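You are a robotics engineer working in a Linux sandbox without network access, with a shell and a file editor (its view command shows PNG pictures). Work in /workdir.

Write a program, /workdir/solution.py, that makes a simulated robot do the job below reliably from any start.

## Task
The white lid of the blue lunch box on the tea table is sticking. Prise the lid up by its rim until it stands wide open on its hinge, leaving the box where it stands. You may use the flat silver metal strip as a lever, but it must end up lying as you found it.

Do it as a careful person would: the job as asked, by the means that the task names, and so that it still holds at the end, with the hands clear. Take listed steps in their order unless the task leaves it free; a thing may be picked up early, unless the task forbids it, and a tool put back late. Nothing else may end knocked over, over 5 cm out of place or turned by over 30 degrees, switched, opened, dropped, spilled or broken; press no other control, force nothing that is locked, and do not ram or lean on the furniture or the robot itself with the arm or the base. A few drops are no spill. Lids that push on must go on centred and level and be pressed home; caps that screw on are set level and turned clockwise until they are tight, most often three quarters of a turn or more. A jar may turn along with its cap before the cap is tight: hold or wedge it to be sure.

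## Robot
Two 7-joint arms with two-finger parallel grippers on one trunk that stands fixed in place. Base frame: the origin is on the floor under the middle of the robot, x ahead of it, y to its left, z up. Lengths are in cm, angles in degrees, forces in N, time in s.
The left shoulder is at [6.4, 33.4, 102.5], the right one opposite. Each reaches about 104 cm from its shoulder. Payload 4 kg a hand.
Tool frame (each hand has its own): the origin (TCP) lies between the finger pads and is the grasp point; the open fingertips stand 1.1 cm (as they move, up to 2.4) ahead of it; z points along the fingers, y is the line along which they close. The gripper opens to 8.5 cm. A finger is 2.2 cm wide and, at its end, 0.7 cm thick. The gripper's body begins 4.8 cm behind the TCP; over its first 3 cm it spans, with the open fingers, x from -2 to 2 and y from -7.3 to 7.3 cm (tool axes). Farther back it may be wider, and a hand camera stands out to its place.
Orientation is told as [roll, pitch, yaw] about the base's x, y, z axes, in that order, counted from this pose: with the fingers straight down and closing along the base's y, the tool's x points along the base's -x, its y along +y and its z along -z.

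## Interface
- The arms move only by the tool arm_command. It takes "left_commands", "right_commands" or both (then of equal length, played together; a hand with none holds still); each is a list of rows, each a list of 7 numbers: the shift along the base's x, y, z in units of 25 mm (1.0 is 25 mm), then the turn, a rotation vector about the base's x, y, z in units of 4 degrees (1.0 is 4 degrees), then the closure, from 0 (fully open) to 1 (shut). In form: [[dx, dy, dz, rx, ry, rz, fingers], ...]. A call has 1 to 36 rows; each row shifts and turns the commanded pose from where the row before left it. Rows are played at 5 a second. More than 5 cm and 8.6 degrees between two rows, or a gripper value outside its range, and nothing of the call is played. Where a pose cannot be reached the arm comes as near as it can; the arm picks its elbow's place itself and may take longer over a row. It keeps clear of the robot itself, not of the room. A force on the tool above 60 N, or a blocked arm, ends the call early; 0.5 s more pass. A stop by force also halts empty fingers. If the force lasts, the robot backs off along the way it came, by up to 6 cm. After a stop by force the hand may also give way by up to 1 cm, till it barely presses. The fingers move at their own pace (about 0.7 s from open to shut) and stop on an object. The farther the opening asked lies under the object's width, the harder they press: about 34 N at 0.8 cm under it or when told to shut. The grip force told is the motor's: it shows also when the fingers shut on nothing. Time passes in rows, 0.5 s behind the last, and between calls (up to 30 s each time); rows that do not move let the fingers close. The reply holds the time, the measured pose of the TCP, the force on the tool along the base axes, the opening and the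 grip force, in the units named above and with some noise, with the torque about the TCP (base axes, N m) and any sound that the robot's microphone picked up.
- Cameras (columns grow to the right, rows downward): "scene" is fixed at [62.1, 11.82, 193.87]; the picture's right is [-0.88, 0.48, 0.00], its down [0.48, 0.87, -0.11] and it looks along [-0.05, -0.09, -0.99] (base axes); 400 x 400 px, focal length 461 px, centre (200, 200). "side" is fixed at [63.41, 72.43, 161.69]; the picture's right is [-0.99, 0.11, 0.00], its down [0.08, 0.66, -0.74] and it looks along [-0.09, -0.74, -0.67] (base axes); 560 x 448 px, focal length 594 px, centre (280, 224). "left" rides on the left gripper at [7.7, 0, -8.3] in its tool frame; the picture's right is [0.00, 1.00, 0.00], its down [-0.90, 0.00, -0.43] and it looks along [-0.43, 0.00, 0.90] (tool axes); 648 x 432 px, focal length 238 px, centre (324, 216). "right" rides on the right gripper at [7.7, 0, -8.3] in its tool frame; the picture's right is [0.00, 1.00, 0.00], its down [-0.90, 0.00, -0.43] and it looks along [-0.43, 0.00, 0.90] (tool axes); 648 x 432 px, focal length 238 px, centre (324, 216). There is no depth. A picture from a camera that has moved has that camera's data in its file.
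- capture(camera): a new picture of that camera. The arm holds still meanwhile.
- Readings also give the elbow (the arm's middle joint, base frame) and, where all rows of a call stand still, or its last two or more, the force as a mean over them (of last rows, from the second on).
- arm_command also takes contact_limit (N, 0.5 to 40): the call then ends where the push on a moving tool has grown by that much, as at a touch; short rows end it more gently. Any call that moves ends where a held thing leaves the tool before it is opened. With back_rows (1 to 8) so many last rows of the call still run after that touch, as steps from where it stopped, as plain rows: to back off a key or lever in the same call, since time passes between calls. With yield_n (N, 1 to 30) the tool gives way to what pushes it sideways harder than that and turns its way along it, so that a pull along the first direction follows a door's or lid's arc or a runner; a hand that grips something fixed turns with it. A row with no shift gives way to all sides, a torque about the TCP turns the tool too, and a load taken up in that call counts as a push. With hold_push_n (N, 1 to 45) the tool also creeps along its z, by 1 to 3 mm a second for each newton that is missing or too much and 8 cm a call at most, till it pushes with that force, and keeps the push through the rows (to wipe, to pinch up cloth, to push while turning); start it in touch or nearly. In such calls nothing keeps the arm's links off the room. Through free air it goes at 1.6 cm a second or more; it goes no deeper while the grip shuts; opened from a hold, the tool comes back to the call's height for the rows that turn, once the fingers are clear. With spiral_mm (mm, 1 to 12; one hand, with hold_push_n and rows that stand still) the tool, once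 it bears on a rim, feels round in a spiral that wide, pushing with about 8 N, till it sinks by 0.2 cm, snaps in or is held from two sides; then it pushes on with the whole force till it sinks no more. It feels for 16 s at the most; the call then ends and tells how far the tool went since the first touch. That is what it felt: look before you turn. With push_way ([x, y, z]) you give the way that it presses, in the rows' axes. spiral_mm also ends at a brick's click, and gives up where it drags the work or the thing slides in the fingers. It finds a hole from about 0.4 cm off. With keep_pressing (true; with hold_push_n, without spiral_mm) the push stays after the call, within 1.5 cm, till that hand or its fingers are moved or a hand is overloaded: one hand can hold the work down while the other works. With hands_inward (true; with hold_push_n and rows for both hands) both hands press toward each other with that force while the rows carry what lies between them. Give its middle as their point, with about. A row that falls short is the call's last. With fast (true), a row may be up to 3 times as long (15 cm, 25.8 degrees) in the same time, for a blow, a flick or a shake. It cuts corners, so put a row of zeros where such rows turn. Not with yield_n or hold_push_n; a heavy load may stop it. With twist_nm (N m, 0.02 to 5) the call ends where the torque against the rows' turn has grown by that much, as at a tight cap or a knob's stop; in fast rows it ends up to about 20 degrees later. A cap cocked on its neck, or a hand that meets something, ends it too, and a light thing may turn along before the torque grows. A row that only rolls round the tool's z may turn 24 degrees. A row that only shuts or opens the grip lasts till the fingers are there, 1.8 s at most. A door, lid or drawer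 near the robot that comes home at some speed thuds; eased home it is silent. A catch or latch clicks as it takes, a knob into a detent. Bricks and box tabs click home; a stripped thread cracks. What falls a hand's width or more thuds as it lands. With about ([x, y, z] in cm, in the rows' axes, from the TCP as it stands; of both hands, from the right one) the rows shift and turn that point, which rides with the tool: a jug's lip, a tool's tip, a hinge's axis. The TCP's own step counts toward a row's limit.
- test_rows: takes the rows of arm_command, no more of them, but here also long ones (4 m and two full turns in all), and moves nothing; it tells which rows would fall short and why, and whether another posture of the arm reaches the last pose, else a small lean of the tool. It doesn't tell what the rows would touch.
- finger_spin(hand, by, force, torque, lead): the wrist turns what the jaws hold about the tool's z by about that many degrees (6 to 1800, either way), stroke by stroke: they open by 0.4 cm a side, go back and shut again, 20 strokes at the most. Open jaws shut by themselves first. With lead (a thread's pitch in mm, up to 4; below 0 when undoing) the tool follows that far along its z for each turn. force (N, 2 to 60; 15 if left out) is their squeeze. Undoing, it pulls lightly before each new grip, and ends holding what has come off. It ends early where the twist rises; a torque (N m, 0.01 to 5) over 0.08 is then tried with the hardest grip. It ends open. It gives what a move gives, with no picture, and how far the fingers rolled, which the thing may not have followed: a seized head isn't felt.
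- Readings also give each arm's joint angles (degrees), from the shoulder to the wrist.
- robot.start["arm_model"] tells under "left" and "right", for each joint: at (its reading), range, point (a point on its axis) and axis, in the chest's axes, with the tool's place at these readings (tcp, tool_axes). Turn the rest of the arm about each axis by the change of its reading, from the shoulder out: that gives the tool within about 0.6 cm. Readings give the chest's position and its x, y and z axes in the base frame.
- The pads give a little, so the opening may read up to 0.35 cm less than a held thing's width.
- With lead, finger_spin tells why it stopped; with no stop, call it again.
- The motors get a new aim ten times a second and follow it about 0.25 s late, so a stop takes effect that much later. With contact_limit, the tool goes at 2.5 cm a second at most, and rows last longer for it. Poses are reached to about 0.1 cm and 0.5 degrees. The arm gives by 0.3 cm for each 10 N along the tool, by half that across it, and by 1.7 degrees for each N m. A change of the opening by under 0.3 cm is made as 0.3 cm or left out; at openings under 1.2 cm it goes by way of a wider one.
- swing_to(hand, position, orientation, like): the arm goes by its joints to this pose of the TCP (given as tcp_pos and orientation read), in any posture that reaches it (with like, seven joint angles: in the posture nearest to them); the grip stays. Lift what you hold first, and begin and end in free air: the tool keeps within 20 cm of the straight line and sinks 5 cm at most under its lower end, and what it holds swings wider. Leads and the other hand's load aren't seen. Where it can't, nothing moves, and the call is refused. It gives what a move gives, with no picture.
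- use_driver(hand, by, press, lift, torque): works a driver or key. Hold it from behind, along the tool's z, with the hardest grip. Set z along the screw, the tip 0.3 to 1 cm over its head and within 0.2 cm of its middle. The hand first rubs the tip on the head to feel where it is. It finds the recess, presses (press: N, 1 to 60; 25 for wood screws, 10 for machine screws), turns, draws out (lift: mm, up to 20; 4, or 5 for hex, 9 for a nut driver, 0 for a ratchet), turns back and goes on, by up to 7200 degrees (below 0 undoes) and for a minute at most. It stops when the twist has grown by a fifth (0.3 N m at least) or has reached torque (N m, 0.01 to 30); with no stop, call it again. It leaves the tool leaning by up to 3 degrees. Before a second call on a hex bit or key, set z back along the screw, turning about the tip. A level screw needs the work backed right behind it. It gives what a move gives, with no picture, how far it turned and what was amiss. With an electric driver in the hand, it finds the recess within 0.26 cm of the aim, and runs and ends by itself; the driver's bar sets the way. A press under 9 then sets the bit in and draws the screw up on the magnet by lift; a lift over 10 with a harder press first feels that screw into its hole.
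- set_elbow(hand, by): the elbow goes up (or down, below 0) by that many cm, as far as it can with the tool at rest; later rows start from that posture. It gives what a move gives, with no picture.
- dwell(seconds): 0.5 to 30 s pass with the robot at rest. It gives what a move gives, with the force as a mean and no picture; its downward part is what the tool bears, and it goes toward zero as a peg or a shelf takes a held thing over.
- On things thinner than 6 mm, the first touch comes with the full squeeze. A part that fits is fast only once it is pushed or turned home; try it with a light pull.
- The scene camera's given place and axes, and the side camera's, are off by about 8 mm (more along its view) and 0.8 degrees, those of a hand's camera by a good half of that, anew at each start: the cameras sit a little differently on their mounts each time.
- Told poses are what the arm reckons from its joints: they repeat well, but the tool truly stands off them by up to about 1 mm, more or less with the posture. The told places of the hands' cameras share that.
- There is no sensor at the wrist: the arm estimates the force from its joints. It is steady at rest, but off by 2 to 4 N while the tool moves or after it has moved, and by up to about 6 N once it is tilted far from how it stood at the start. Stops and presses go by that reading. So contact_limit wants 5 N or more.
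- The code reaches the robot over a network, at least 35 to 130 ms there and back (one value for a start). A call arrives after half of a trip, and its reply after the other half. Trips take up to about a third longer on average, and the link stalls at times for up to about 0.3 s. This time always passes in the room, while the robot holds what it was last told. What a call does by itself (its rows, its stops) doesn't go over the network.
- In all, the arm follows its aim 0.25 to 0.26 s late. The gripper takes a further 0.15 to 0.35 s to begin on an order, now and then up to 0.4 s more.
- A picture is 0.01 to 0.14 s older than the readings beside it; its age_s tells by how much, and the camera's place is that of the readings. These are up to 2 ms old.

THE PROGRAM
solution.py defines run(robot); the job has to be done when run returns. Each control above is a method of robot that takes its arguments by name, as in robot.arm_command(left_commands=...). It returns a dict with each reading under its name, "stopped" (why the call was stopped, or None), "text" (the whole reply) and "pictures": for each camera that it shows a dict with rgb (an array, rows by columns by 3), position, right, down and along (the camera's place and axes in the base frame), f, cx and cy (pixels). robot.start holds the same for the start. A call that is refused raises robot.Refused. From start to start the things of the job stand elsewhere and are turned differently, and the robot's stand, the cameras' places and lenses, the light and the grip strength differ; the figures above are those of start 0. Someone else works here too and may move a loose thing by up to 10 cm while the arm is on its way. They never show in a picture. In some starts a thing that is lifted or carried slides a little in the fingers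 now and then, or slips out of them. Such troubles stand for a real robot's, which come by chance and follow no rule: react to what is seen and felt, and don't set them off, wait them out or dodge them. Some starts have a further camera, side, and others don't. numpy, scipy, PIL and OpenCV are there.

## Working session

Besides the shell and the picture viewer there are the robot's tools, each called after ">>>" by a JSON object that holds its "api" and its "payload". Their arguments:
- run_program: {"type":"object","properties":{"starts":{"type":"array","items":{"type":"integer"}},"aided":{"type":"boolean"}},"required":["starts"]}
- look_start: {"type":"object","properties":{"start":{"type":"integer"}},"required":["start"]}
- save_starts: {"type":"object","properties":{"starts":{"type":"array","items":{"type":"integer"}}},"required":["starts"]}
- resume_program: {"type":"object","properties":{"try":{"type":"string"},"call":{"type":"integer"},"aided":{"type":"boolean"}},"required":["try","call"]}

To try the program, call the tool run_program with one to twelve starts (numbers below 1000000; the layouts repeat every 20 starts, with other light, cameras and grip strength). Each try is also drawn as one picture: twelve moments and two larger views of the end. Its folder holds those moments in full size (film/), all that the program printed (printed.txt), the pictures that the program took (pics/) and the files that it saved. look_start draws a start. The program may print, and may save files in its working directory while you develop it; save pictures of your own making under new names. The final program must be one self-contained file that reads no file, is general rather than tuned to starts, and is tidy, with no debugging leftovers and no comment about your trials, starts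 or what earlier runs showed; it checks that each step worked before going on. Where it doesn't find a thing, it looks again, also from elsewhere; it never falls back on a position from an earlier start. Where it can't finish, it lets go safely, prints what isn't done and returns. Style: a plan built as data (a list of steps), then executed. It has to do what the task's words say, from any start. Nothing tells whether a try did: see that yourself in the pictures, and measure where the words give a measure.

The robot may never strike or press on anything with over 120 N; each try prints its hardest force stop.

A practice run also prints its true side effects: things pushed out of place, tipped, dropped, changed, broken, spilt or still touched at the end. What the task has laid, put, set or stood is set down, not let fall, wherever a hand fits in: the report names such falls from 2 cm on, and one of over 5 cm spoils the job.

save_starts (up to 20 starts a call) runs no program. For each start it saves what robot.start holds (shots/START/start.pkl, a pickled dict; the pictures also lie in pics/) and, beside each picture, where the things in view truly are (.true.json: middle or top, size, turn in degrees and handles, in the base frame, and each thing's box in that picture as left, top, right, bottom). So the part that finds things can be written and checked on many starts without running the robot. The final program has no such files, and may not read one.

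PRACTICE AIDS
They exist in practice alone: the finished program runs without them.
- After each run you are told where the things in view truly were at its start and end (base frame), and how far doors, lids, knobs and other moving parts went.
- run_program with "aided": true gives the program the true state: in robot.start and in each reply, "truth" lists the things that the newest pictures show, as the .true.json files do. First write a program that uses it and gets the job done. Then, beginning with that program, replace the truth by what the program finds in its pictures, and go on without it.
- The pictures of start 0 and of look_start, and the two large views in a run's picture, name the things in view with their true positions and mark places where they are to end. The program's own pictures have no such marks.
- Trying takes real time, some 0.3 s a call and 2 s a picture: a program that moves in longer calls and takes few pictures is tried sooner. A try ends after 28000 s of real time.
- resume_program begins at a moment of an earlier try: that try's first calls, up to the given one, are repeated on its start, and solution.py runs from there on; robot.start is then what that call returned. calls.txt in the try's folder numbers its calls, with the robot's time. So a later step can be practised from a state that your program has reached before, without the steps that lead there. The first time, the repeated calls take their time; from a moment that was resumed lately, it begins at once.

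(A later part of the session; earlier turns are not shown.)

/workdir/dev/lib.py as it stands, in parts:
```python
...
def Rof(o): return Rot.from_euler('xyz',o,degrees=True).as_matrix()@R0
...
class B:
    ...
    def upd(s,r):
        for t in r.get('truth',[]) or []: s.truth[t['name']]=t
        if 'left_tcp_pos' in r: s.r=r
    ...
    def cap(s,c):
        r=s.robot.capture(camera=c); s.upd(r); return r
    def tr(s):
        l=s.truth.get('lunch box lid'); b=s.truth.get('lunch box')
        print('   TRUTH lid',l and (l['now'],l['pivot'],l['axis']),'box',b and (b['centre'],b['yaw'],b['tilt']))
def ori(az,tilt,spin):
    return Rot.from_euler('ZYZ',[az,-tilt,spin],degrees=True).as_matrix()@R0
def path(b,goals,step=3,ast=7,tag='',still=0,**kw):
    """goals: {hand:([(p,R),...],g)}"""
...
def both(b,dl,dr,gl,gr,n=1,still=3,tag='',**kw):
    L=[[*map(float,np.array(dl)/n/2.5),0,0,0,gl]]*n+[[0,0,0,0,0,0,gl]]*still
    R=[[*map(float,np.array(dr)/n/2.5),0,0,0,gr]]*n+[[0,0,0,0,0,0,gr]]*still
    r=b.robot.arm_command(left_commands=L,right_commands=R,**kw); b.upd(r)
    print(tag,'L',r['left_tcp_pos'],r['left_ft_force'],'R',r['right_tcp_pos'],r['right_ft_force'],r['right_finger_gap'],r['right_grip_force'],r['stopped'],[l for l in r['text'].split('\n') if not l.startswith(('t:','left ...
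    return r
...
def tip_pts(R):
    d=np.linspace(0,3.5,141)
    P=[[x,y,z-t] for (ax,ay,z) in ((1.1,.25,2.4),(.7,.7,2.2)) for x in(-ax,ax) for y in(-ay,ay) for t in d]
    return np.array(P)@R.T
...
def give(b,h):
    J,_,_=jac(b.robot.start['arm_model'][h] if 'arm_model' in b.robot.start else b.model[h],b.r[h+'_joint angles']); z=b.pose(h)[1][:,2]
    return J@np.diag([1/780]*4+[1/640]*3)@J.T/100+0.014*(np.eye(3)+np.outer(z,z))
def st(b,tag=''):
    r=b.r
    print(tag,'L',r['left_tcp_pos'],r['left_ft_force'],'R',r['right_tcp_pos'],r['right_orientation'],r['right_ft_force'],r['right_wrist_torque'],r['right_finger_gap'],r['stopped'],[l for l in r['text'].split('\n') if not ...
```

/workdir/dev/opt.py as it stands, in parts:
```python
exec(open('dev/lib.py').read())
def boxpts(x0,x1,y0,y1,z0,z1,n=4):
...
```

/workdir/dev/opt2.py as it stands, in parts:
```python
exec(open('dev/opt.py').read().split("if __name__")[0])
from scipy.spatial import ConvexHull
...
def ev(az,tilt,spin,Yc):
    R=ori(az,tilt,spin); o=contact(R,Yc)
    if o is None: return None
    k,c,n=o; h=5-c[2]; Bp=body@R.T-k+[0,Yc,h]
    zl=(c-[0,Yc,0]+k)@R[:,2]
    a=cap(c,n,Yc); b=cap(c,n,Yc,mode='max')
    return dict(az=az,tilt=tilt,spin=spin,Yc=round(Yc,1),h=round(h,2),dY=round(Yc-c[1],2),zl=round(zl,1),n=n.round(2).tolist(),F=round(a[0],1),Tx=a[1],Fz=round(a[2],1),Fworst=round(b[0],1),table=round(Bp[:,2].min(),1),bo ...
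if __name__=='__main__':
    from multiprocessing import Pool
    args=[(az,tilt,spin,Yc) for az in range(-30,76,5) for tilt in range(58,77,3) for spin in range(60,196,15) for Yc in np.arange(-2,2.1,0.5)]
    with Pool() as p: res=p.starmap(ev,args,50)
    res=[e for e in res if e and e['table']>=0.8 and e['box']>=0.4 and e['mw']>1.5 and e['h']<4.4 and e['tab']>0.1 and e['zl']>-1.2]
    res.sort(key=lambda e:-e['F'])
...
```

View /workdir/dev/a.png

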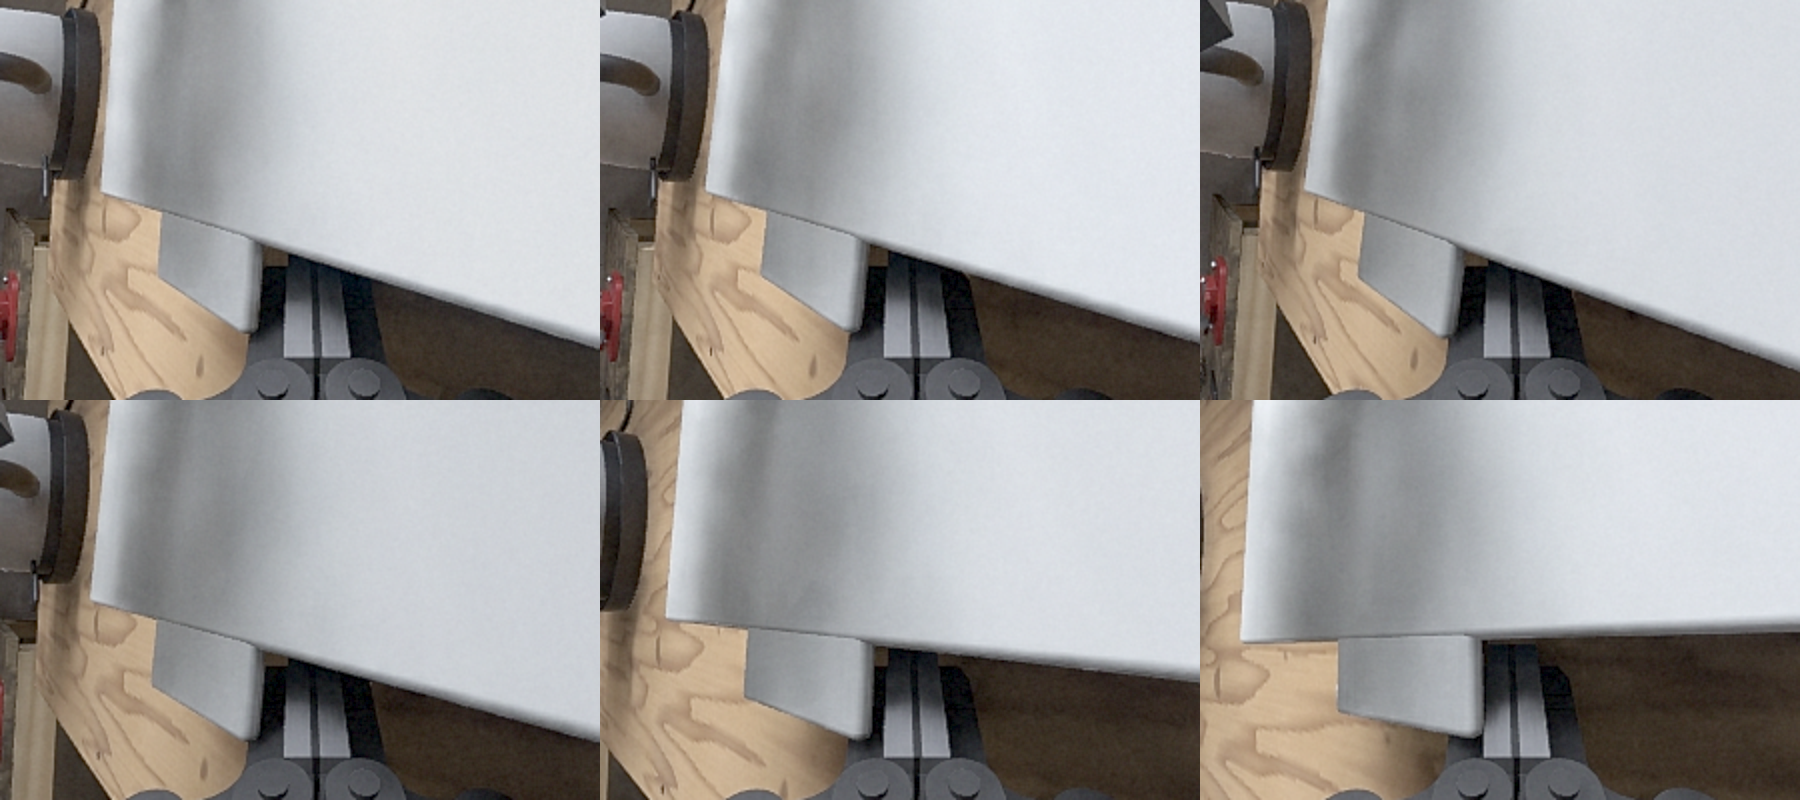

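```bash
cd /workdir; cat runs/018_start12/pics/036_left.json; python3 - <<'EOF'
from PIL import Image, ImageDraw
import numpy as np, json
g=lambda i:Image.fromarray(((np.asarray(i)/255.)**.6*255).astype('uint8'))
a=g(Image.open('runs/018_start12/pics/036_left.png').convert('RGB').crop((254,225,404,345)).resize((900,720),Image.BICUBIC))
b=g(Image.open('runs/018_start12/pics/000_left.png').convert('RGB').crop((374,235,524,355)).resize((900,720),Image.BICUBIC))
im=Image.new('RGB',(1800,720)); im.paste(a,(0,0)); im.paste(b,(900,0)); im.save('dev/a.png')
EOF
cat runs/018_start12/pics/000_left.json; python3 -c "
import pickle;s=pickle.load(open('shots/12/start.pkl','rb'));print(s['text'][:1500])"
```

```text
{"position": [81.62, 0.51, 105.64], "right": [-0.4797, -0.8772, -0.0169], "down": [-0.8492, 0.469, -0.2427], "along": [0.2207, -0.1021, -0.97], "f": 238.4, "cx": 324.0, "cy": 216.0, "age_s": 0.086}{"position": [26.45, 15.89, 129.47], "right": [0.0006, 1.0, -0.0019], "down": [0.9025, 0.0002, 0.4307], "along": [0.4307, -0.0019, -0.9025], "f": 238.4, "cx": 324.0, "cy": 216.0, "age_s": 0.065}t: 0.0
left_tcp_pos: [34.15, 15.76, 121.12]
left_orientation: [0.0, 0.0, 0.0]
left_ft_force: [0.0, 0.0, 0.0]
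left_wrist_torque: [0.0, 0.0, 0.0]
left_finger_gap: 8.52
left_grip_force: 0.0
left_joint angles: [32.0, 3.4, 0.8, 72.6, 0.0, 104.0, 148.8]
left_elbow: [8.41, 32.1, 144.5]
right_tcp_pos: [33.78, -16.58, 117.52]
right_orientation: [0.0, 0.0, 0.0]
right_ft_force: [0.0, 0.0, 0.0]
right_wrist_torque: [0.0, 0.0, 0.0]
right_finger_gap: 8.52
right_grip_force: 0.1
right_joint angles: [18.2, 1.9, -12.7, 81.0, 0.4, 97.2, 149.2]
right_elbow: [7.3, -33.09, 144.49]
chest position: [0.01, 0.01, 102.47]
chest axes: [[1.0, 0.0, 0.0], [0.0, 1.0, 0.0], [0.0, 0.0, 1.0]]
```

View /workdir/dev/a.png

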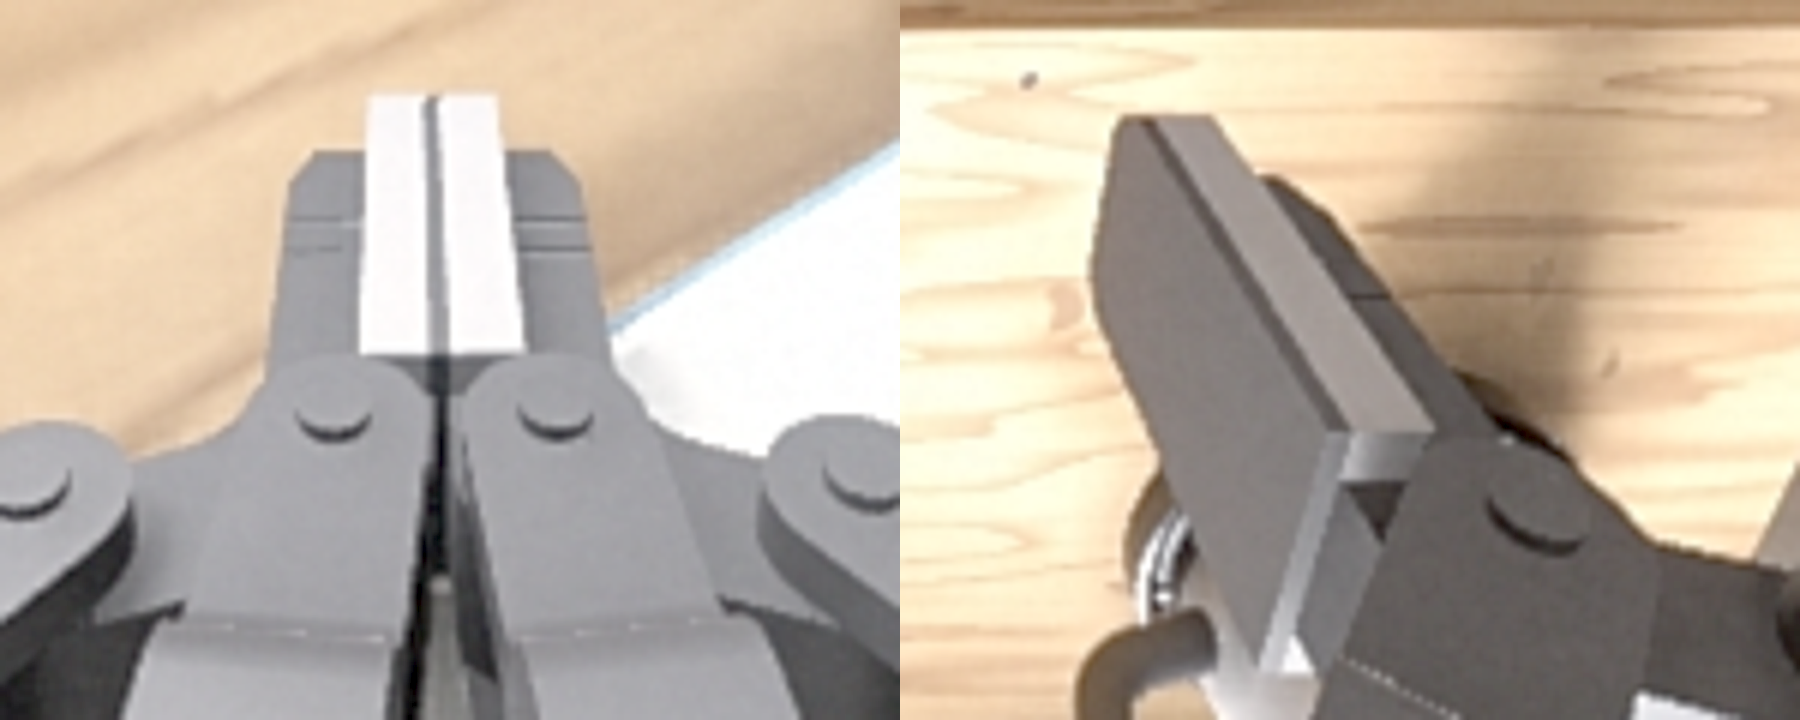

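```bash
cd /workdir; python3 - <<'EOF'
s=open('dev/lib.py').read()
s=s.replace("((1.1,.25,2.4),(.7,.7,2.2))","((1.1,.6,2.4),(.75,1.27,1.75),(.75,1.0,2.15))")
open('dev/lib.py','w').write(s)
s=open('dev/opt2.py').read()
s=s.replace("((1.1,.25,2.4),(.7,.7,2.2))","((1.1,.6,2.4),(.75,1.27,1.75),(.75,1.0,2.15))")
s=s.replace("dY=round(Yc-c[1],2),","dY=round(Yc-c[1],2),Xc=round(c[0],2),")
s=s.replace("range(-30,76,5) for tilt in range(58,77,3) for spin in range(60,196,15) for Yc in np.arange(-2,2.1,0.5)","range(30,86,5) for tilt in range(55,77,3) for spin in list(range(60,226,10))+list(range(240,330,10)) for Yc in np.arange(-2.0,0.6,0.25)")
s=s.replace("e['zl']>-1.2]","e['zl']>-0.8 and e['Xc']>-1.55]").replace("e['table']>=0.8","e['table']>=0.6")
open('dev/opt2.py','w').write(s)
EOF
time python3 dev/opt2.py | sed 's/np.float64//g;s/[(){}'"'"']//g'
```

```text
az: 65, tilt: 55, spin: 110, Yc: -1.5, h: 1.91, dY: 1.0, Xc: -1.53, zl: -0.6, n: [-0.0, 0.61, 0.79], F: 28.9, Tx: -30.0, Fz: 15.2, Fworst: 11.0, table: 1.9, box: 0.6, tab: 0.5, mw: 3.0
az: 65, tilt: 55, spin: 290, Yc: -1.5, h: 1.91, dY: 1.0, Xc: -1.53, zl: -0.6, n: [-0.0, 0.61, 0.79], F: 28.9, Tx: -30.0, Fz: 15.2, Fworst: 11.0, table: 1.9, box: 0.6, tab: 0.5, mw: 3.0
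az: 65, tilt: 58, spin: 110, Yc: -1.5, h: 2.1, dY: 1.0, Xc: -1.53, zl: -0.5, n: [-0.0, 0.57, 0.82], F: 27.8, Tx: -28.0, Fz: 13.7, Fworst: 11.1, table: 1.5, box: 0.7, tab: 0.6, mw: 3.0
az: 65, tilt: 58, spin: 290, Yc: -1.5, h: 2.1, dY: 1.0, Xc: -1.53, zl: -0.5, n: [-0.0, 0.57, 0.82], F: 27.8, Tx: -28.0, Fz: 13.7, Fworst: 11.1, table: 1.5, box: 0.7, tab: 0.6, mw: 3.0
az: 65, tilt: 61, spin: 110, Yc: -1.5, h: 2.27, dY: 1.0, Xc: -1.53, zl: -0.3, n: [0.0, 0.52, 0.85], F: 25.4, Tx: -22.5, Fz: 11.8, Fworst: 11.5, table: 1.2, box: 0.7, tab: 0.8, mw: 3.1
az: 65, tilt: 61, spin: 290, Yc: -1.5, h: 2.27, dY: 1.0, Xc: -1.53, zl: -0.3, n: [0.0, 0.52, 0.85], F: 25.4, Tx: -22.5, Fz: 11.8, Fworst: 11.5, table: 1.2, box: 0.7, tab: 0.8, mw: 3.1
az: 65, tilt: 55, spin: 110, Yc: -1.8, h: 2.11, dY: 0.75, Xc: -1.42, zl: -0.3, n: [-0.0, 0.61, 0.79], F: 24.2, Tx: -26.5, Fz: 13.9, Fworst: 10.0, table: 2.1, box: 0.6, tab: 0.7, mw: 2.9
az: 65, tilt: 55, spin: 290, Yc: -1.8, h: 2.11, dY: 0.75, Xc: -1.42, zl: -0.3, n: [-0.0, 0.61, 0.79], F: 24.2, Tx: -26.5, Fz: 13.9, Fworst: 10.0, table: 2.1, box: 0.6, tab: 0.7, mw: 2.9
az: 65, tilt: 64, spin: 110, Yc: -1.5, h: 2.42, dY: 1.0, Xc: -1.53, zl: -0.1, n: [-0.0, 0.47, 0.88], F: 23.3, Tx: -17.5, Fz: 10.1, Fworst: 12.0, table: 0.8, box: 0.7, tab: 1.0, mw: 3.0
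az: 65, tilt: 64, spin: 290, Yc: -1.5, h: 2.42, dY: 1.0, Xc: -1.53, zl: -0.1, n: [-0.0, 0.47, 0.88], F: 23.3, Tx: -17.5, Fz: 10.1, Fworst: 12.0, table: 0.8, box: 0.7, tab: 1.0, mw: 3.0
az: 65, tilt: 58, spin: 110, Yc: -1.8, h: 2.27, dY: 0.75, Xc: -1.42, zl: -0.1, n: [-0.0, 0.57, 0.82], F: 22.0, Tx: -21.5, Fz: 12.0, Fworst: 10.3, table: 1.7, box: 0.7, tab: 0.9, mw: 2.9
az: 65, tilt: 58, spin: 290, Yc: -1.8, h: 2.27, dY: 0.75, Xc: -1.42, zl: -0.1, n: [-0.0, 0.57, 0.82], F: 22.0, Tx: -21.5, Fz: 12.0, Fworst: 10.3, table: 1.7, box: 0.7, tab: 0.9, mw: 2.9
az: 65, tilt: 61, spin: 110, Yc: -1.8, h: 2.42, dY: 0.75, Xc: -1.42, zl: 0.0, n: [0.0, 0.52, 0.85], F: 19.9, Tx: -16.0, Fz: 10.3, Fworst: 10.7, table: 1.3, box: 0.7, tab: 1.1, mw: 2.9
az: 65, tilt: 61, spin: 290, Yc: -1.8, h: 2.42, dY: 0.75, Xc: -1.42, zl: 0.0, n: [0.0, 0.52, 0.85], F: 19.9, Tx: -16.0, Fz: 10.3, Fworst: 10.7, table: 1.3, box: 0.7, tab: 1.1, mw: 2.9
az: 60, tilt: 55, spin: 110, Yc: -2.0, h: 2.21, dY: 0.5, Xc: -1.41, zl: -0.1, n: [-0.0, 0.63, 0.78], F: 19.2, Tx: -22.0, Fz: 13.0, Fworst: 8.8, table: 2.2, box: 1.0, tab: 0.9, mw: 4.0
az: 60, tilt: 55, spin: 290, Yc: -2.0, h: 2.21, dY: 0.5, Xc: -1.41, zl: -0.1, n: [0.0, 0.63, 0.78], F: 19.2, Tx: -22.0, Fz: 13.0, Fworst: 8.8, table: 2.2, box: 1.0, tab: 0.9, mw: 4.7
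az: 65, tilt: 55, spin: 110, Yc: -2.0, h: 2.3, dY: 0.5, Xc: -1.3, zl: 0.0, n: [-0.0, 0.61, 0.79], F: 18.2, Tx: -19.5, Fz: 12.0, Fworst: 8.9, table: 2.3, box: 0.6, tab: 1.0, mw: 2.7
az: 65, tilt: 55, spin: 290, Yc: -2.0, h: 2.3, dY: 0.5, Xc: -1.3, zl: 0.0, n: [-0.0, 0.61, 0.79], F: 18.2, Tx: -19.5, Fz: 12.0, Fworst: 8.9, table: 2.3, box: 0.6, tab: 1.0, mw: 2.7
az: 65, tilt: 64, spin: 110, Yc: -1.8, h: 2.55, dY: 0.75, Xc: -1.42, zl: 0.2, n: [-0.0, 0.47, 0.88], F: 17.6, Tx: -10.0, Fz: 8.7, Fworst: 11.4, table: 0.9, box: 0.7, tab: 1.2, mw: 2.8
az: 65, tilt: 64, spin: 290, Yc: -1.8, h: 2.55, dY: 0.75, Xc: -1.42, zl: 0.2, n: [-0.0, 0.47, 0.88], F: 17.6, Tx: -10.0, Fz: 8.7, Fworst: 11.4, table: 0.9, box: 0.7, tab: 1.2, mw: 2.8
az: 60, tilt: 58, spin: 110, Yc: -2.0, h: 2.36, dY: 0.5, Xc: -1.41, zl: 0.0, n: [0.0, 0.59, 0.81], F: 17.0, Tx: -16.0, Fz: 11.1, Fworst: 9.1, table: 1.8, box: 1.0, tab: 1.0, mw: 3.5
az: 60, tilt: 58, spin: 290, Yc: -2.0, h: 2.36, dY: 0.5, Xc: -1.41, zl: 0.0, n: [-0.0, 0.59, 0.81], F: 17.0, Tx: -16.0, Fz: 11.1, Fworst: 9.1, table: 1.8, box: 1.0, tab: 1.0, mw: 4.7
az: 65, tilt: 58, spin: 110, Yc: -2.0, h: 2.44, dY: 0.5, Xc: -1.3, zl: 0.2, n: [-0.0, 0.57, 0.82], F: 16.2, Tx: -14.0, Fz: 10.3, Fworst: 9.2, table: 1.9, box: 0.7, tab: 1.2, mw: 2.8
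az: 65, tilt: 58, spin: 290, Yc: -2.0, h: 2.44, dY: 0.5, Xc: -1.3, zl: 0.2, n: [-0.0, 0.57, 0.82], F: 16.2, Tx: -14.0, Fz: 10.3, Fworst: 9.2, table: 1.9, box: 0.7, tab: 1.2, mw: 2.8
az: 55, tilt: 61, spin: 110, Yc: -2.0, h: 2.41, dY: 0.5, Xc: -1.53, zl: 0.0, n: [-0.0, 0.56, 0.83], F: 15.9, Tx: -13.0, Fz: 10.3, Fworst: 9.4, table: 1.3, box: 1.4, tab: 1.1, mw: 3.4
az: 55, tilt: 61, spin: 290, Yc: -2.0, h: 2.41, dY: 0.5, Xc: -1.53, zl: 0.0, n: [-0.0, 0.56, 0.83], F: 15.9, Tx: -13.0, Fz: 10.3, Fworst: 9.4, table: 1.3, box: 1.4, tab: 1.1, mw: 6.6
az: 60, tilt: 61, spin: 110, Yc: -2.0, h: 2.5, dY: 0.5, Xc: -1.41, zl: 0.2, n: [0.0, 0.54, 0.84], F: 14.9, Tx: -10.0, Fz: 9.4, Fworst: 9.6, table: 1.4, box: 1.1, tab: 1.2, mw: 3.1
az: 60, tilt: 61, spin: 290, Yc: -2.0, h: 2.5, dY: 0.5, Xc: -1.41, zl: 0.2, n: [-0.0, 0.54, 0.84], F: 14.9, Tx: -10.0, Fz: 9.4, Fworst: 9.6, table: 1.4, box: 1.1, tab: 1.2, mw: 4.7
az: 65, tilt: 61, spin: 110, Yc: -2.0, h: 2.57, dY: 0.5, Xc: -1.3, zl: 0.3, n: [0.0, 0.52, 0.85], F: 13.8, Tx: -7.0, Fz: 8.6, Fworst: 10.0, table: 1.5, box: 0.7, tab: 1.3, mw: 2.8
az: 65, tilt: 61, spin: 290, Yc: -2.0, h: 2.57, dY: 0.5, Xc: -1.3, zl: 0.3, n: [0.0, 0.52, 0.85], F: 13.8, Tx: -7.0, Fz: 8.6, Fworst: 10.0, table: 1.5, box: 0.7, tab: 1.3, mw: 2.8
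az: 55, tilt: 64, spin: 110, Yc: -2.0, h: 2.55, dY: 0.5, Xc: -1.53, zl: 0.2, n: [-0.0, 0.51, 0.86], F: 13.4, Tx: -5.5, Fz: 8.4, Fworst: 10.2, table: 0.9, box: 1.5, tab: 1.2, mw: 3.1
az: 55, tilt: 64, spin: 290, Yc: -2.0, h: 2.55, dY: 0.5, Xc: -1.53, zl: 0.2, n: [0.0, 0.51, 0.86], F: 13.4, Tx: -5.5, Fz: 8.4, Fworst: 10.2, table: 0.9, box: 1.5, tab: 1.2, mw: 6.6
az: 60, tilt: 64, spin: 110, Yc: -2.0, h: 2.62, dY: 0.5, Xc: -1.41, zl: 0.3, n: [0.0, 0.49, 0.87], F: 0, Tx: 0, Fz: 0, Fworst: 0, table: 1.0, box: 1.1, tab: 1.4, mw: 2.7
az: 60, tilt: 64, spin: 290, Yc: -2.0, h: 2.62, dY: 0.5, Xc: -1.41, zl: 0.3, n: [0.0, 0.49, 0.87], F: 0, Tx: 0, Fz: 0, Fworst: 0, table: 1.0, box: 1.1, tab: 1.4, mw: 4.7
az: 65, tilt: 64, spin: 110, Yc: -2.0, h: 2.69, dY: 0.5, Xc: -1.3, zl: 0.5, n: [-0.0, 0.47, 0.88], F: 0, Tx: 0, Fz: 0, Fworst: 0, table: 1.0, box: 0.7, tab: 1.5, mw: 2.6
az: 65, tilt: 64, spin: 290, Yc: -2.0, h: 2.69, dY: 0.5, Xc: -1.3, zl: 0.5, n: [-0.0, 0.47, 0.88], F: 0, Tx: 0, Fz: 0, Fworst: 0, table: 1.0, box: 0.7, tab: 1.5, mw: 2.7
az: 65, tilt: 67, spin: 110, Yc: -2.0, h: 2.8, dY: 0.5, Xc: -1.3, zl: 0.6, n: [-0.0, 0.42, 0.91], F: 0, Tx: 0, Fz: 0, Fworst: 0, table: 0.6, box: 0.8, tab: 1.6, mw: 2.2
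az: 65, tilt: 67, spin: 290, Yc: -2.0, h: 2.8, dY: 0.5, Xc: -1.3, zl: 0.6, n: [-0.0, 0.42, 0.91], F: 0, Tx: 0, Fz: 0, Fworst: 0, table: 0.6, box: 0.8, tab: 1.6, mw: 2.8
az: 52, tilt: 61, spin: 135, Yc: -0.7, h: 3.01, dY: 0.93, Xc: -1.8, zl: -0.2, n: [0.67, 0.0, 0.74], F: 0, Tx: 0, Fz: 0, Fworst: 0, table: 1.8, box: 1.3, tab: 0.5, mw: 6.3
real	0m26.415s
user	0m51.881s
sys	0m0.491s
```

```bash
cd /workdir; python3 - <<'EOF'
s=open('dev/opt2.py').read()
s=s.replace("range(30,86,5) for tilt in range(55,77,3) for spin in list(range(60,226,10))+list(range(240,330,10)) for Yc in np.arange(-2.0,0.6,0.25)","range(0,86,5) for tilt in range(55,77,3) for spin in list(range(60,226,10))+list(range(240,330,10)) for Yc in np.arange(-2.0,1.6,0.25)")
s=s.replace(" and e['Xc']>-1.55]","]")
open('dev/opt2.py','w').write(s)
EOF
time python3 dev/opt2.py | sed 's/np.float64//g;s/[(){}'"'"']//g' | grep -v "spin: 2[7-9]0"
cat > dev/chk.py <<'EOF'
exec(open('dev/lib.py').read())
R=Rof([-59.4, 17.5, 160.1]); p=np.array([65.64,-1.3,92.27])
for shape in (((1.1,.25,2.4),(.7,.7,2.2)),((1.1,.6,2.4),(.75,1.27,1.75),(.75,1.0,2.15)),((1.1,.7,2.4),)):
    P=np.array([[x,y,z-t] for (ax,ay,z) in shape for x in np.linspace(-ax,ax,9) for y in np.linspace(-ay,ay,9) for t in np.linspace(0,3.5,141)])@R.T+p
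    U=P[(P[:,0]>80.5-14.37)&(P[:,1]>-1.5)]; print(U[U[:,2].argmax()],P[:,0].max())
EOF
python3 dev/chk.py
```

```text
az: 65, tilt: 64, spin: 100, Yc: -0.5, h: 3.14, dY: 2.0, Xc: -1.8, zl: -0.7, n: [0.03, 0.46, 0.89], F: 40.3, Tx: -30.0, Fz: 5.8, Fworst: 14.6, table: 0.6, box: 0.9, tab: 0.5, mw: 3.1
az: 65, tilt: 64, spin: 100, Yc: -0.8, h: 3.27, dY: 1.75, Xc: -1.8, zl: -0.5, n: [0.03, 0.46, 0.89], F: 38.7, Tx: -30.0, Fz: 5.2, Fworst: 14.3, table: 0.7, box: 0.9, tab: 0.7, mw: 2.9
az: 65, tilt: 61, spin: 100, Yc: -0.8, h: 3.1, dY: 1.75, Xc: -1.8, zl: -0.6, n: [0.04, 0.51, 0.86], F: 38.2, Tx: -30.0, Fz: 6.4, Fworst: 13.8, table: 1.1, box: 0.8, tab: 0.6, mw: 3.1
az: 65, tilt: 58, spin: 100, Yc: -0.8, h: 2.92, dY: 1.75, Xc: -1.8, zl: -0.7, n: [0.06, 0.55, 0.84], F: 37.7, Tx: -30.0, Fz: 7.6, Fworst: 13.1, table: 1.5, box: 0.8, tab: 0.5, mw: 3.1
az: 60, tilt: 64, spin: 100, Yc: -0.8, h: 3.2, dY: 1.75, Xc: -1.8, zl: -0.6, n: [0.07, 0.46, 0.89], F: 37.3, Tx: -28.0, Fz: 5.6, Fworst: 13.6, table: 0.6, box: 1.2, tab: 0.7, mw: 3.1
az: 65, tilt: 64, spin: 100, Yc: -1.0, h: 3.4, dY: 1.5, Xc: -1.8, zl: -0.2, n: [0.03, 0.46, 0.89], F: 36.9, Tx: -30.0, Fz: 4.7, Fworst: 13.8, table: 0.8, box: 0.9, tab: 1.0, mw: 2.6
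az: 60, tilt: 61, spin: 100, Yc: -0.8, h: 3.02, dY: 1.75, Xc: -1.8, zl: -0.7, n: [0.09, 0.5, 0.86], F: 36.3, Tx: -27.0, Fz: 6.6, Fworst: 13.2, table: 1.0, box: 1.2, tab: 0.5, mw: 3.4
az: 65, tilt: 61, spin: 100, Yc: -1.0, h: 3.25, dY: 1.5, Xc: -1.8, zl: -0.3, n: [0.04, 0.51, 0.86], F: 36.2, Tx: -30.0, Fz: 5.8, Fworst: 13.1, table: 1.2, box: 0.9, tab: 0.9, mw: 2.9
az: 55, tilt: 58, spin: 110, Yc: -1.0, h: 3.01, dY: 1.5, Xc: -1.8, zl: -0.6, n: [0.01, 0.6, 0.8], F: 35.5, Tx: -30.0, Fz: 7.4, Fworst: 13.0, table: 1.5, box: 1.4, tab: 0.7, mw: 4.1
az: 65, tilt: 58, spin: 100, Yc: -1.0, h: 3.08, dY: 1.5, Xc: -1.8, zl: -0.4, n: [0.06, 0.55, 0.84], F: 35.4, Tx: -29.5, Fz: 6.9, Fworst: 12.6, table: 1.7, box: 0.8, tab: 0.8, mw: 3.0
az: 50, tilt: 61, spin: 200, Yc: -1.2, h: 3.64, dY: 1.25, Xc: -1.8, zl: -0.4, n: [0.03, 0.57, 0.82], F: 35.3, Tx: -30.0, Fz: 3.5, Fworst: 12.7, table: 0.8, box: 0.8, tab: 0.8, mw: 8.3
az: 55, tilt: 55, spin: 110, Yc: -1.0, h: 2.82, dY: 1.5, Xc: -1.8, zl: -0.7, n: [0.03, 0.64, 0.77], F: 35.0, Tx: -30.0, Fz: 8.6, Fworst: 12.4, table: 1.9, box: 1.3, tab: 0.6, mw: 4.5
az: 55, tilt: 64, spin: 100, Yc: -0.8, h: 3.13, dY: 1.75, Xc: -1.8, zl: -0.6, n: [0.11, 0.45, 0.89], F: 34.4, Tx: -23.0, Fz: 5.6, Fworst: 13.3, table: 0.6, box: 1.5, tab: 0.7, mw: 3.8
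az: 65, tilt: 55, spin: 100, Yc: -1.0, h: 2.9, dY: 1.5, Xc: -1.8, zl: -0.5, n: [0.08, 0.59, 0.81], F: 34.4, Tx: -28.5, Fz: 7.9, Fworst: 12.2, table: 2.1, box: 0.8, tab: 0.7, mw: 3.0
az: 60, tilt: 64, spin: 100, Yc: -1.0, h: 3.33, dY: 1.5, Xc: -1.8, zl: -0.3, n: [0.07, 0.46, 0.89], F: 34.2, Tx: -25.5, Fz: 4.9, Fworst: 13.2, table: 0.7, box: 1.2, tab: 0.9, mw: 2.9
az: 50, tilt: 64, spin: 110, Yc: -1.2, h: 3.41, dY: 1.25, Xc: -1.8, zl: -0.2, n: [0.0, 0.54, 0.84], F: 34.0, Tx: -30.0, Fz: 5.1, Fworst: 12.7, table: 0.7, box: 1.9, tab: 1.1, mw: 4.3
az: 65, tilt: 64, spin: 100, Yc: -1.2, h: 3.54, dY: 1.25, Xc: -1.8, zl: 0.1, n: [0.03, 0.46, 0.89], F: 33.4, Tx: -27.5, Fz: 4.1, Fworst: 13.2, table: 1.0, box: 0.9, tab: 1.3, mw: 2.4
az: 50, tilt: 61, spin: 110, Yc: -1.2, h: 3.25, dY: 1.25, Xc: -1.8, zl: -0.3, n: [0.03, 0.57, 0.82], F: 33.3, Tx: -30.0, Fz: 6.2, Fworst: 12.2, table: 1.2, box: 1.8, tab: 1.0, mw: 4.5
az: 55, tilt: 58, spin: 110, Yc: -1.2, h: 3.2, dY: 1.25, Xc: -1.8, zl: -0.3, n: [0.01, 0.6, 0.8], F: 33.1, Tx: -30.0, Fz: 6.6, Fworst: 12.2, table: 1.7, box: 1.4, tab: 0.9, mw: 3.8
az: 60, tilt: 61, spin: 100, Yc: -1.0, h: 3.17, dY: 1.5, Xc: -1.8, zl: -0.4, n: [0.09, 0.5, 0.86], F: 33.1, Tx: -24.5, Fz: 5.9, Fworst: 12.7, table: 1.2, box: 1.2, tab: 0.8, mw: 3.1
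az: 50, tilt: 61, spin: 200, Yc: -1.5, h: 3.81, dY: 1.0, Xc: -1.8, zl: -0.1, n: [0.03, 0.57, 0.82], F: 33.0, Tx: -30.0, Fz: 2.8, Fworst: 12.1, table: 1.0, box: 0.8, tab: 1.0, mw: 8.1
az: 50, tilt: 58, spin: 110, Yc: -1.2, h: 3.08, dY: 1.25, Xc: -1.8, zl: -0.4, n: [0.06, 0.6, 0.8], F: 32.5, Tx: -29.5, Fz: 7.3, Fworst: 11.5, table: 1.6, box: 1.7, tab: 0.8, mw: 4.6
az: 55, tilt: 55, spin: 110, Yc: -1.2, h: 3.03, dY: 1.25, Xc: -1.8, zl: -0.4, n: [0.03, 0.64, 0.77], F: 32.5, Tx: -30.0, Fz: 7.7, Fworst: 11.7, table: 2.1, box: 1.4, tab: 0.8, mw: 4.2
az: 65, tilt: 61, spin: 100, Yc: -1.2, h: 3.39, dY: 1.25, Xc: -1.8, zl: -0.0, n: [0.04, 0.51, 0.86], F: 32.5, Tx: -27.0, Fz: 5.0, Fworst: 12.5, table: 1.4, box: 0.9, tab: 1.2, mw: 2.7
az: 52, tilt: 61, spin: 135, Yc: -0.7, h: 3.01, dY: 0.93, Xc: -1.8, zl: -0.2, n: [0.67, 0.0, 0.74], F: 0, Tx: 0, Fz: 0, Fworst: 0, table: 1.8, box: 1.3, tab: 0.5, mw: 6.3
[66.13128069 -1.28196437 93.15222333] 67.69255767780628
[66.13615779 -0.9751504  93.63517405] 67.7170953378234
[66.44629713 -1.48753898 93.32105379] 67.72410609782828
real	1m4.119s
user	2m5.448s
sys	0m1.417s
```

```bash
cd /workdir; cat > dev/t.py <<'EOF'
exec(open('dev/opt2.py').read().split("if __name__")[0].replace("exec(open('dev/opt.py').read().split(\"","")) if False else None
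src=open('dev/opt2.py').read(); exec(src[:src.rindex("if __name__")])
for a in [(64,61,276,-0.9),(64,61,280,-0.9),(64,59,278,-0.9),(68,61,276,-0.9),(60,61,278,-0.9),(64,61,276,-1.2),(64,61,276,-0.6),(70,61,276,-0.7)]: print(str(ev(*a)).replace('np.float64',''))
EOF
python3 dev/t.py | sed 's/[(){}'"'"']//g'
cat > dev/e15.py <<'EOF'
def shank(R):
    return np.array([[x,y,z-t] for (ax,ay,z) in ((1.1,.6,2.4),(.75,1.27,1.75),(.75,1.0,2.15)) for x in np.linspace(-ax,ax,23) for y in (-ay,ay) for t in np.linspace(0,3.5,141)])@R.T
def run(robot):
    b=B(robot)
    lid=b.truth['lunch box lid']; pv=np.array(lid['pivot']); O=np.array([pv[0]-12.6,pv[1],88.])
    RL=ori(-30,37,180); RR=ori(64,61,-83)
    Yc=-0.9; Yb=0.0
    P=tip_pts(RL); zt=91.7-P[:,2].min()
    Q=P[P[:,2]+zt<93.3]; k=Q[Q[:,0].argmin()]
    PL=np.array([pv[0]+0.05-k[0],pv[1]+Yb-k[1],zt])
    P=shank(RR); k=P[P[:,0].argmax()]
    S=P-k+[0,Yc,0]; U=S[(S[:,0]>-1.8)&(S[:,1]>-2.5)]; c=U[U[:,2].argmax()]
    h=5-c[2]; print('wall pt',k,'h',h,'tab contact',c)
    PR=O+[0,Yc,h]-k
    ab=(c-[0,Yc,0])*0.7+k
    path(b,{'left':([([42,24,116],ori(0,15,90)),([50,22,112],ori(-20,40,179)),(PL+[0.8,0,8],RL)],1),'right':([([42,-20,116],ori(0,15,-45)),([48,-16,112],ori(20,40,-83)),(PR+[-5,0,8],RR)],1)})
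    path(b,{'left':([(PL+[0.8,0,0],RL)],1),'right':([(PR+[-3,0,-0.3],RR)],1)})
    path(b,{'left':([(PL,RL)],1),'right':([(PR+[-0.2,0,-0.3],RR)],1)},step=1,still=3)
    b.cap('right');b.tr()
    path(b,{'left':([(PL,RL)],1),'right':([(PR+[-0.05,0,0.25],RR)],1)},step=0.3,still=3)
    b.cap('right');b.cap('side');b.tr()
    CL,CR=give(b,'left'),give(b,'right')
    for N in (14,14):
        r=both(b,CL@np.array([-1,0,-0.4])*N,CR@np.array([1,0,0.05])*N,1,1,n=3,tag='sq')
        b.cap('right');b.tr()
        if r['stopped']: return
    for i in range(6):
        r=robot.arm_command(right_commands=[[0,0,0,-1/4,0,-0.8/4,1]]*2+[[0,0,0,0,0,0,1]]*2,about=[float(v) for v in ab]); b.upd(r); st(b,i)
        b.cap('right');b.tr()
        if b.truth['lunch box lid']['now']>1 or r['stopped']: break
    b.cap('left');b.cap('side')
EOF
cat dev/lib.py dev/e15.py > solution.py
```

```text
az: 64, tilt: 61, spin: 276, Yc: -0.9, h: 3.11, dY: 1.6, Xc: -1.8, zl: -0.5, n: [0.12, 0.48, 0.87], F: 32.2, Tx: -21.5, Fz: 5.9, Fworst: 12.5, table: 1.2, box: 0.9, tab: 0.8, mw: 3.5
az: 64, tilt: 61, spin: 280, Yc: -0.9, h: 3.17, dY: 1.6, Xc: -1.8, zl: -0.4, n: [0.05, 0.51, 0.86], F: 37.0, Tx: -30.0, Fz: 6.1, Fworst: 13.4, table: 1.2, box: 0.9, tab: 0.8, mw: 3.4
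az: 64, tilt: 59, spin: 278, Yc: -0.9, h: 3.02, dY: 1.6, Xc: -1.8, zl: -0.5, n: [0.1, 0.52, 0.85], F: 33.9, Tx: -25.0, Fz: 6.7, Fworst: 12.7, table: 1.4, box: 0.9, tab: 0.7, mw: 3.4
az: 68, tilt: 61, spin: 276, Yc: -0.9, h: 3.16, dY: 1.6, Xc: -1.8, zl: -0.4, n: [0.08, 0.49, 0.87], F: 34.5, Tx: -25.5, Fz: 5.8, Fworst: 13.1, table: 1.2, box: 0.6, tab: 0.9, mw: 1.8
az: 60, tilt: 61, spin: 278, Yc: -0.9, h: 3.08, dY: 1.6, Xc: -1.8, zl: -0.5, n: [0.12, 0.49, 0.87], F: 32.2, Tx: -21.5, Fz: 6.0, Fworst: 12.4, table: 1.1, box: 1.2, tab: 0.7, mw: 5.1
az: 64, tilt: 61, spin: 276, Yc: -1.2, h: 3.27, dY: 1.3, Xc: -1.8, zl: -0.2, n: [0.12, 0.48, 0.87], F: 28.3, Tx: -18.5, Fz: 5.1, Fworst: 12.0, table: 1.4, box: 0.9, tab: 1.1, mw: 3.4
az: 64, tilt: 61, spin: 276, Yc: -0.6, h: 2.94, dY: 1.9, Xc: -1.8, zl: -0.8, n: [0.12, 0.48, 0.87], F: 35.7, Tx: -24.0, Fz: 6.7, Fworst: 13.3, table: 1.0, box: 0.8, tab: 0.4, mw: 3.6
az: 70, tilt: 61, spin: 276, Yc: -0.7, h: 3.08, dY: 1.8, Xc: -1.8, zl: -0.5, n: [0.07, 0.49, 0.87], F: 38.3, Tx: -29.5, Fz: 6.4, Fworst: 13.7, table: 1.2, box: 0.5, tab: 0.7, mw: 1.0
```

>>> {"api": "run_program", "payload": {"starts": [12], "aided": true}}

```text
start 12: the program ran to its end; ended at 28 s after 26 calls; force stops 0; side effects: lunch box is still touched; lunch box lid is still touched; picture: runs/019_start12/film.png
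truly, at the start (base frame, cm): lunch box lid middle [73.8, 1.0, 93.2], turned to -0.0 degrees (shut 0.0, open 120.0); short track offcut middle [99.0, 32.4, 88.6], turned -55.0 degrees; microwave door middle [67.6, -41.4, 102.1], turned to 0.0 degrees (shut 0.0, open 100.0)
truly, at the end (base frame, cm): lunch box lid middle [73.7, 0.9, 93.2], turned to 0.0 degrees (shut 0.0, open 120.0); short track offcut middle [99.0, 32.4, 88.6], turned -55.0 degrees; lunch box middle [73.9, 0.9, 90.4], turned -90.0 degrees; vacuum flask middle [100.7, -14.3, 100.6], turned 0.0 degrees; flask cup middle [100.7, -14.3, 111.2], turned 0.0 degrees; microwave cord middle [101.8, -23.7, 89.3]; microwave door middle [67.6, -41.4, 102.1], turned to 0.0 degrees (shut 0.0, open 100.0); kettle switch middle [66.1, 41.3, 91.8], turned to 0.0 degrees (shut 0.0, open 14.0); kettle middle [75.8, 43.7, 99.4], turned -90.0 degrees; mug middle [86.8, -35.0, 119.7], turned 0.0 degrees
truly, parts that move: lunch box lid turns from 0 (shut) to 120 (open) degrees: -0 at the start, -0 to 0.1 on the way, 0 at the end; microwave door turns from 0 (shut) to 100 (open) degrees: 0 at the start, 0 to 0 on the way, 0 at the end; kettle switch turns from 0 (shut) to 14 (open) degrees: 0 at the start, 0 to 0 on the way, 0 at the end; kettle lid turns from 0 (shut) to 82 (open) degrees: -0 at the start, -0 to -0 on the way, -0 at the end; microwave turntable turns from 0 (shut) to 90 (open) degrees: 0 at the start, 0 to 0 on the way, 0 at the end
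 64.4, -63.9, 103.6, -11.8, -0.5, 176.5] None []
 t 14.0 left [81.34, 1.18, 94.44] [0.0, 37.1, 149.9] F [2.2, 1.0, -0.4] gap 0.0 J [21.3, 52.1, 1.6, 54.8, -11.6, 36.9, 16.4] None []
 t 14.0 right [65.69, -1.67, 91.35] [60.8, -6.1, -22.3] F [1.8, 1.6, -0.3] gap 0.0 J [-25.7, 65.3, -62.4, 97.2, -10.7, 4.6, 175.9] None []
   TRUTH lid (-0.0, [80.4, 1.0, 92.8], [0.0, 1.0, 0.0]) box ([74.0, 1.0, 90.4], -90.0, 0)
 t 15.6 left [81.29, 1.2, 94.22] [0.0, 37.1, 150.4] F [0.6, 0.8, -1.4] gap 0.0 J [21.6, 52.1, 2.0, 55.2, -11.6, 36.5, 15.8] None []
 t 15.6 right [65.73, -1.67, 91.86] [60.8, -6.1, -22.8] F [1.6, 1.4, -1.8] gap 0.0 J [-25.9, 65.0, -63.1, 97.4, -1.2, 4.3, 165.9] None []
   TRUTH lid (0.0, [80.4, 1.0, 92.8], [0.0, 1.0, 0.0]) box ([74.0, 1.0, 90.5], -90.0, 1)
sq L [81.11, 1.2, 94.21] [14.5, 2.7, 3.7] R [65.89, -1.78, 91.9] [-12.6, 1.0, -1.6] 0.0 32.7 None []
   TRUTH lid (0.0, [80.4, 1.0, 92.8], [0.0, 1.0, 0.0]) box ([74.0, 1.0, 90.5], -90.0, 1)
sq L [81.0, 1.16, 94.2] [27.1, 4.2, 12.4] R [65.91, -1.96, 91.77] [-22.3, 1.2, -0.5] 0.0 32.9 None []
   TRUTH lid (0.1, [80.4, 1.0, 92.8], [-0.01, 1.0, 0.0]) box ([74.0, 0.9, 90.4], -90.0, 0)
0 L [80.95, 1.13, 94.2] [26.6, 4.2, 12.6] R [65.84, -1.98, 91.78] [58.3, -5.2, -20.8] [-20.1, 1.8, 0.1] [0.07, 0.61, 0.77] 0.0 None []
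   TRUTH lid (0.1, [80.3, 1.0, 92.8], [0.0, 1.0, 0.0]) box ([73.9, 0.9, 90.4], -90.0, 0)
1 L [80.95, 1.12, 94.2] [26.5, 4.3, 12.5] R [65.8, -1.98, 91.78] [56.5, -6.0, -22.2] [-20.8, 2.7, 0.6] [0.02, 0.52, 0.79] 0.0 None []
   TRUTH lid (0.1, [80.3, 1.0, 92.8], [0.0, 1.0, 0.0]) box ([73.9, 0.9, 90.4], -90.0, 0)
2 L [80.95, 1.12, 94.2] [26.6, 4.2, 12.6] R [65.75, -1.98, 91.76] [54.6, -6.7, -23.7] [-20.9, 2.3, -0.7] [0.14, 0.58, 0.67] 0.0 None []
   TRUTH lid (0.0, [80.3, 1.0, 92.8], [0.0, 1.0, 0.0]) box ([73.9, 0.9, 90.4], -90.0, 0)
3 L [80.94, 1.12, 94.21] [26.8, 4.0, 12.5] R [65.72, -1.98, 91.75] [52.6, -7.8, -25.1] [-23.1, 1.6, -0.6] [0.2, 0.46, 0.55] 0.0 None []
   TRUTH lid (0.0, [80.3, 1.0, 92.8], [0.0, 1.0, 0.0]) box ([73.9, 0.9, 90.4], -90.0, 0)
4 L [80.94, 1.12, 94.21] [26.6, 4.0, 12.6] R [65.69, -1.99, 91.73] [50.6, -8.7, -26.1] [-22.7, 2.5, 0.5] [0.06, 0.6, 0.53] 0.0 None []
   TRUTH lid (0.0, [80.3, 0.9, 92.8], [0.0, 1.0, 0.0]) box ([73.9, 0.9, 90.4], -90.0, 0)
5 L [80.94, 1.12, 94.21] [26.7, 4.0, 12.6] R [65.66, -2.01, 91.72] [48.8, -9.5, -27.7] [-22.4, 1.0, -1.0] [0.32, 0.43, 0.68] 0.0 None []
   TRUTH lid (0.0, [80.3, 0.9, 92.8], [0.0, 1.0, 0.0]) box ([73.9, 0.9, 90.4], -90.0, 0)
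```

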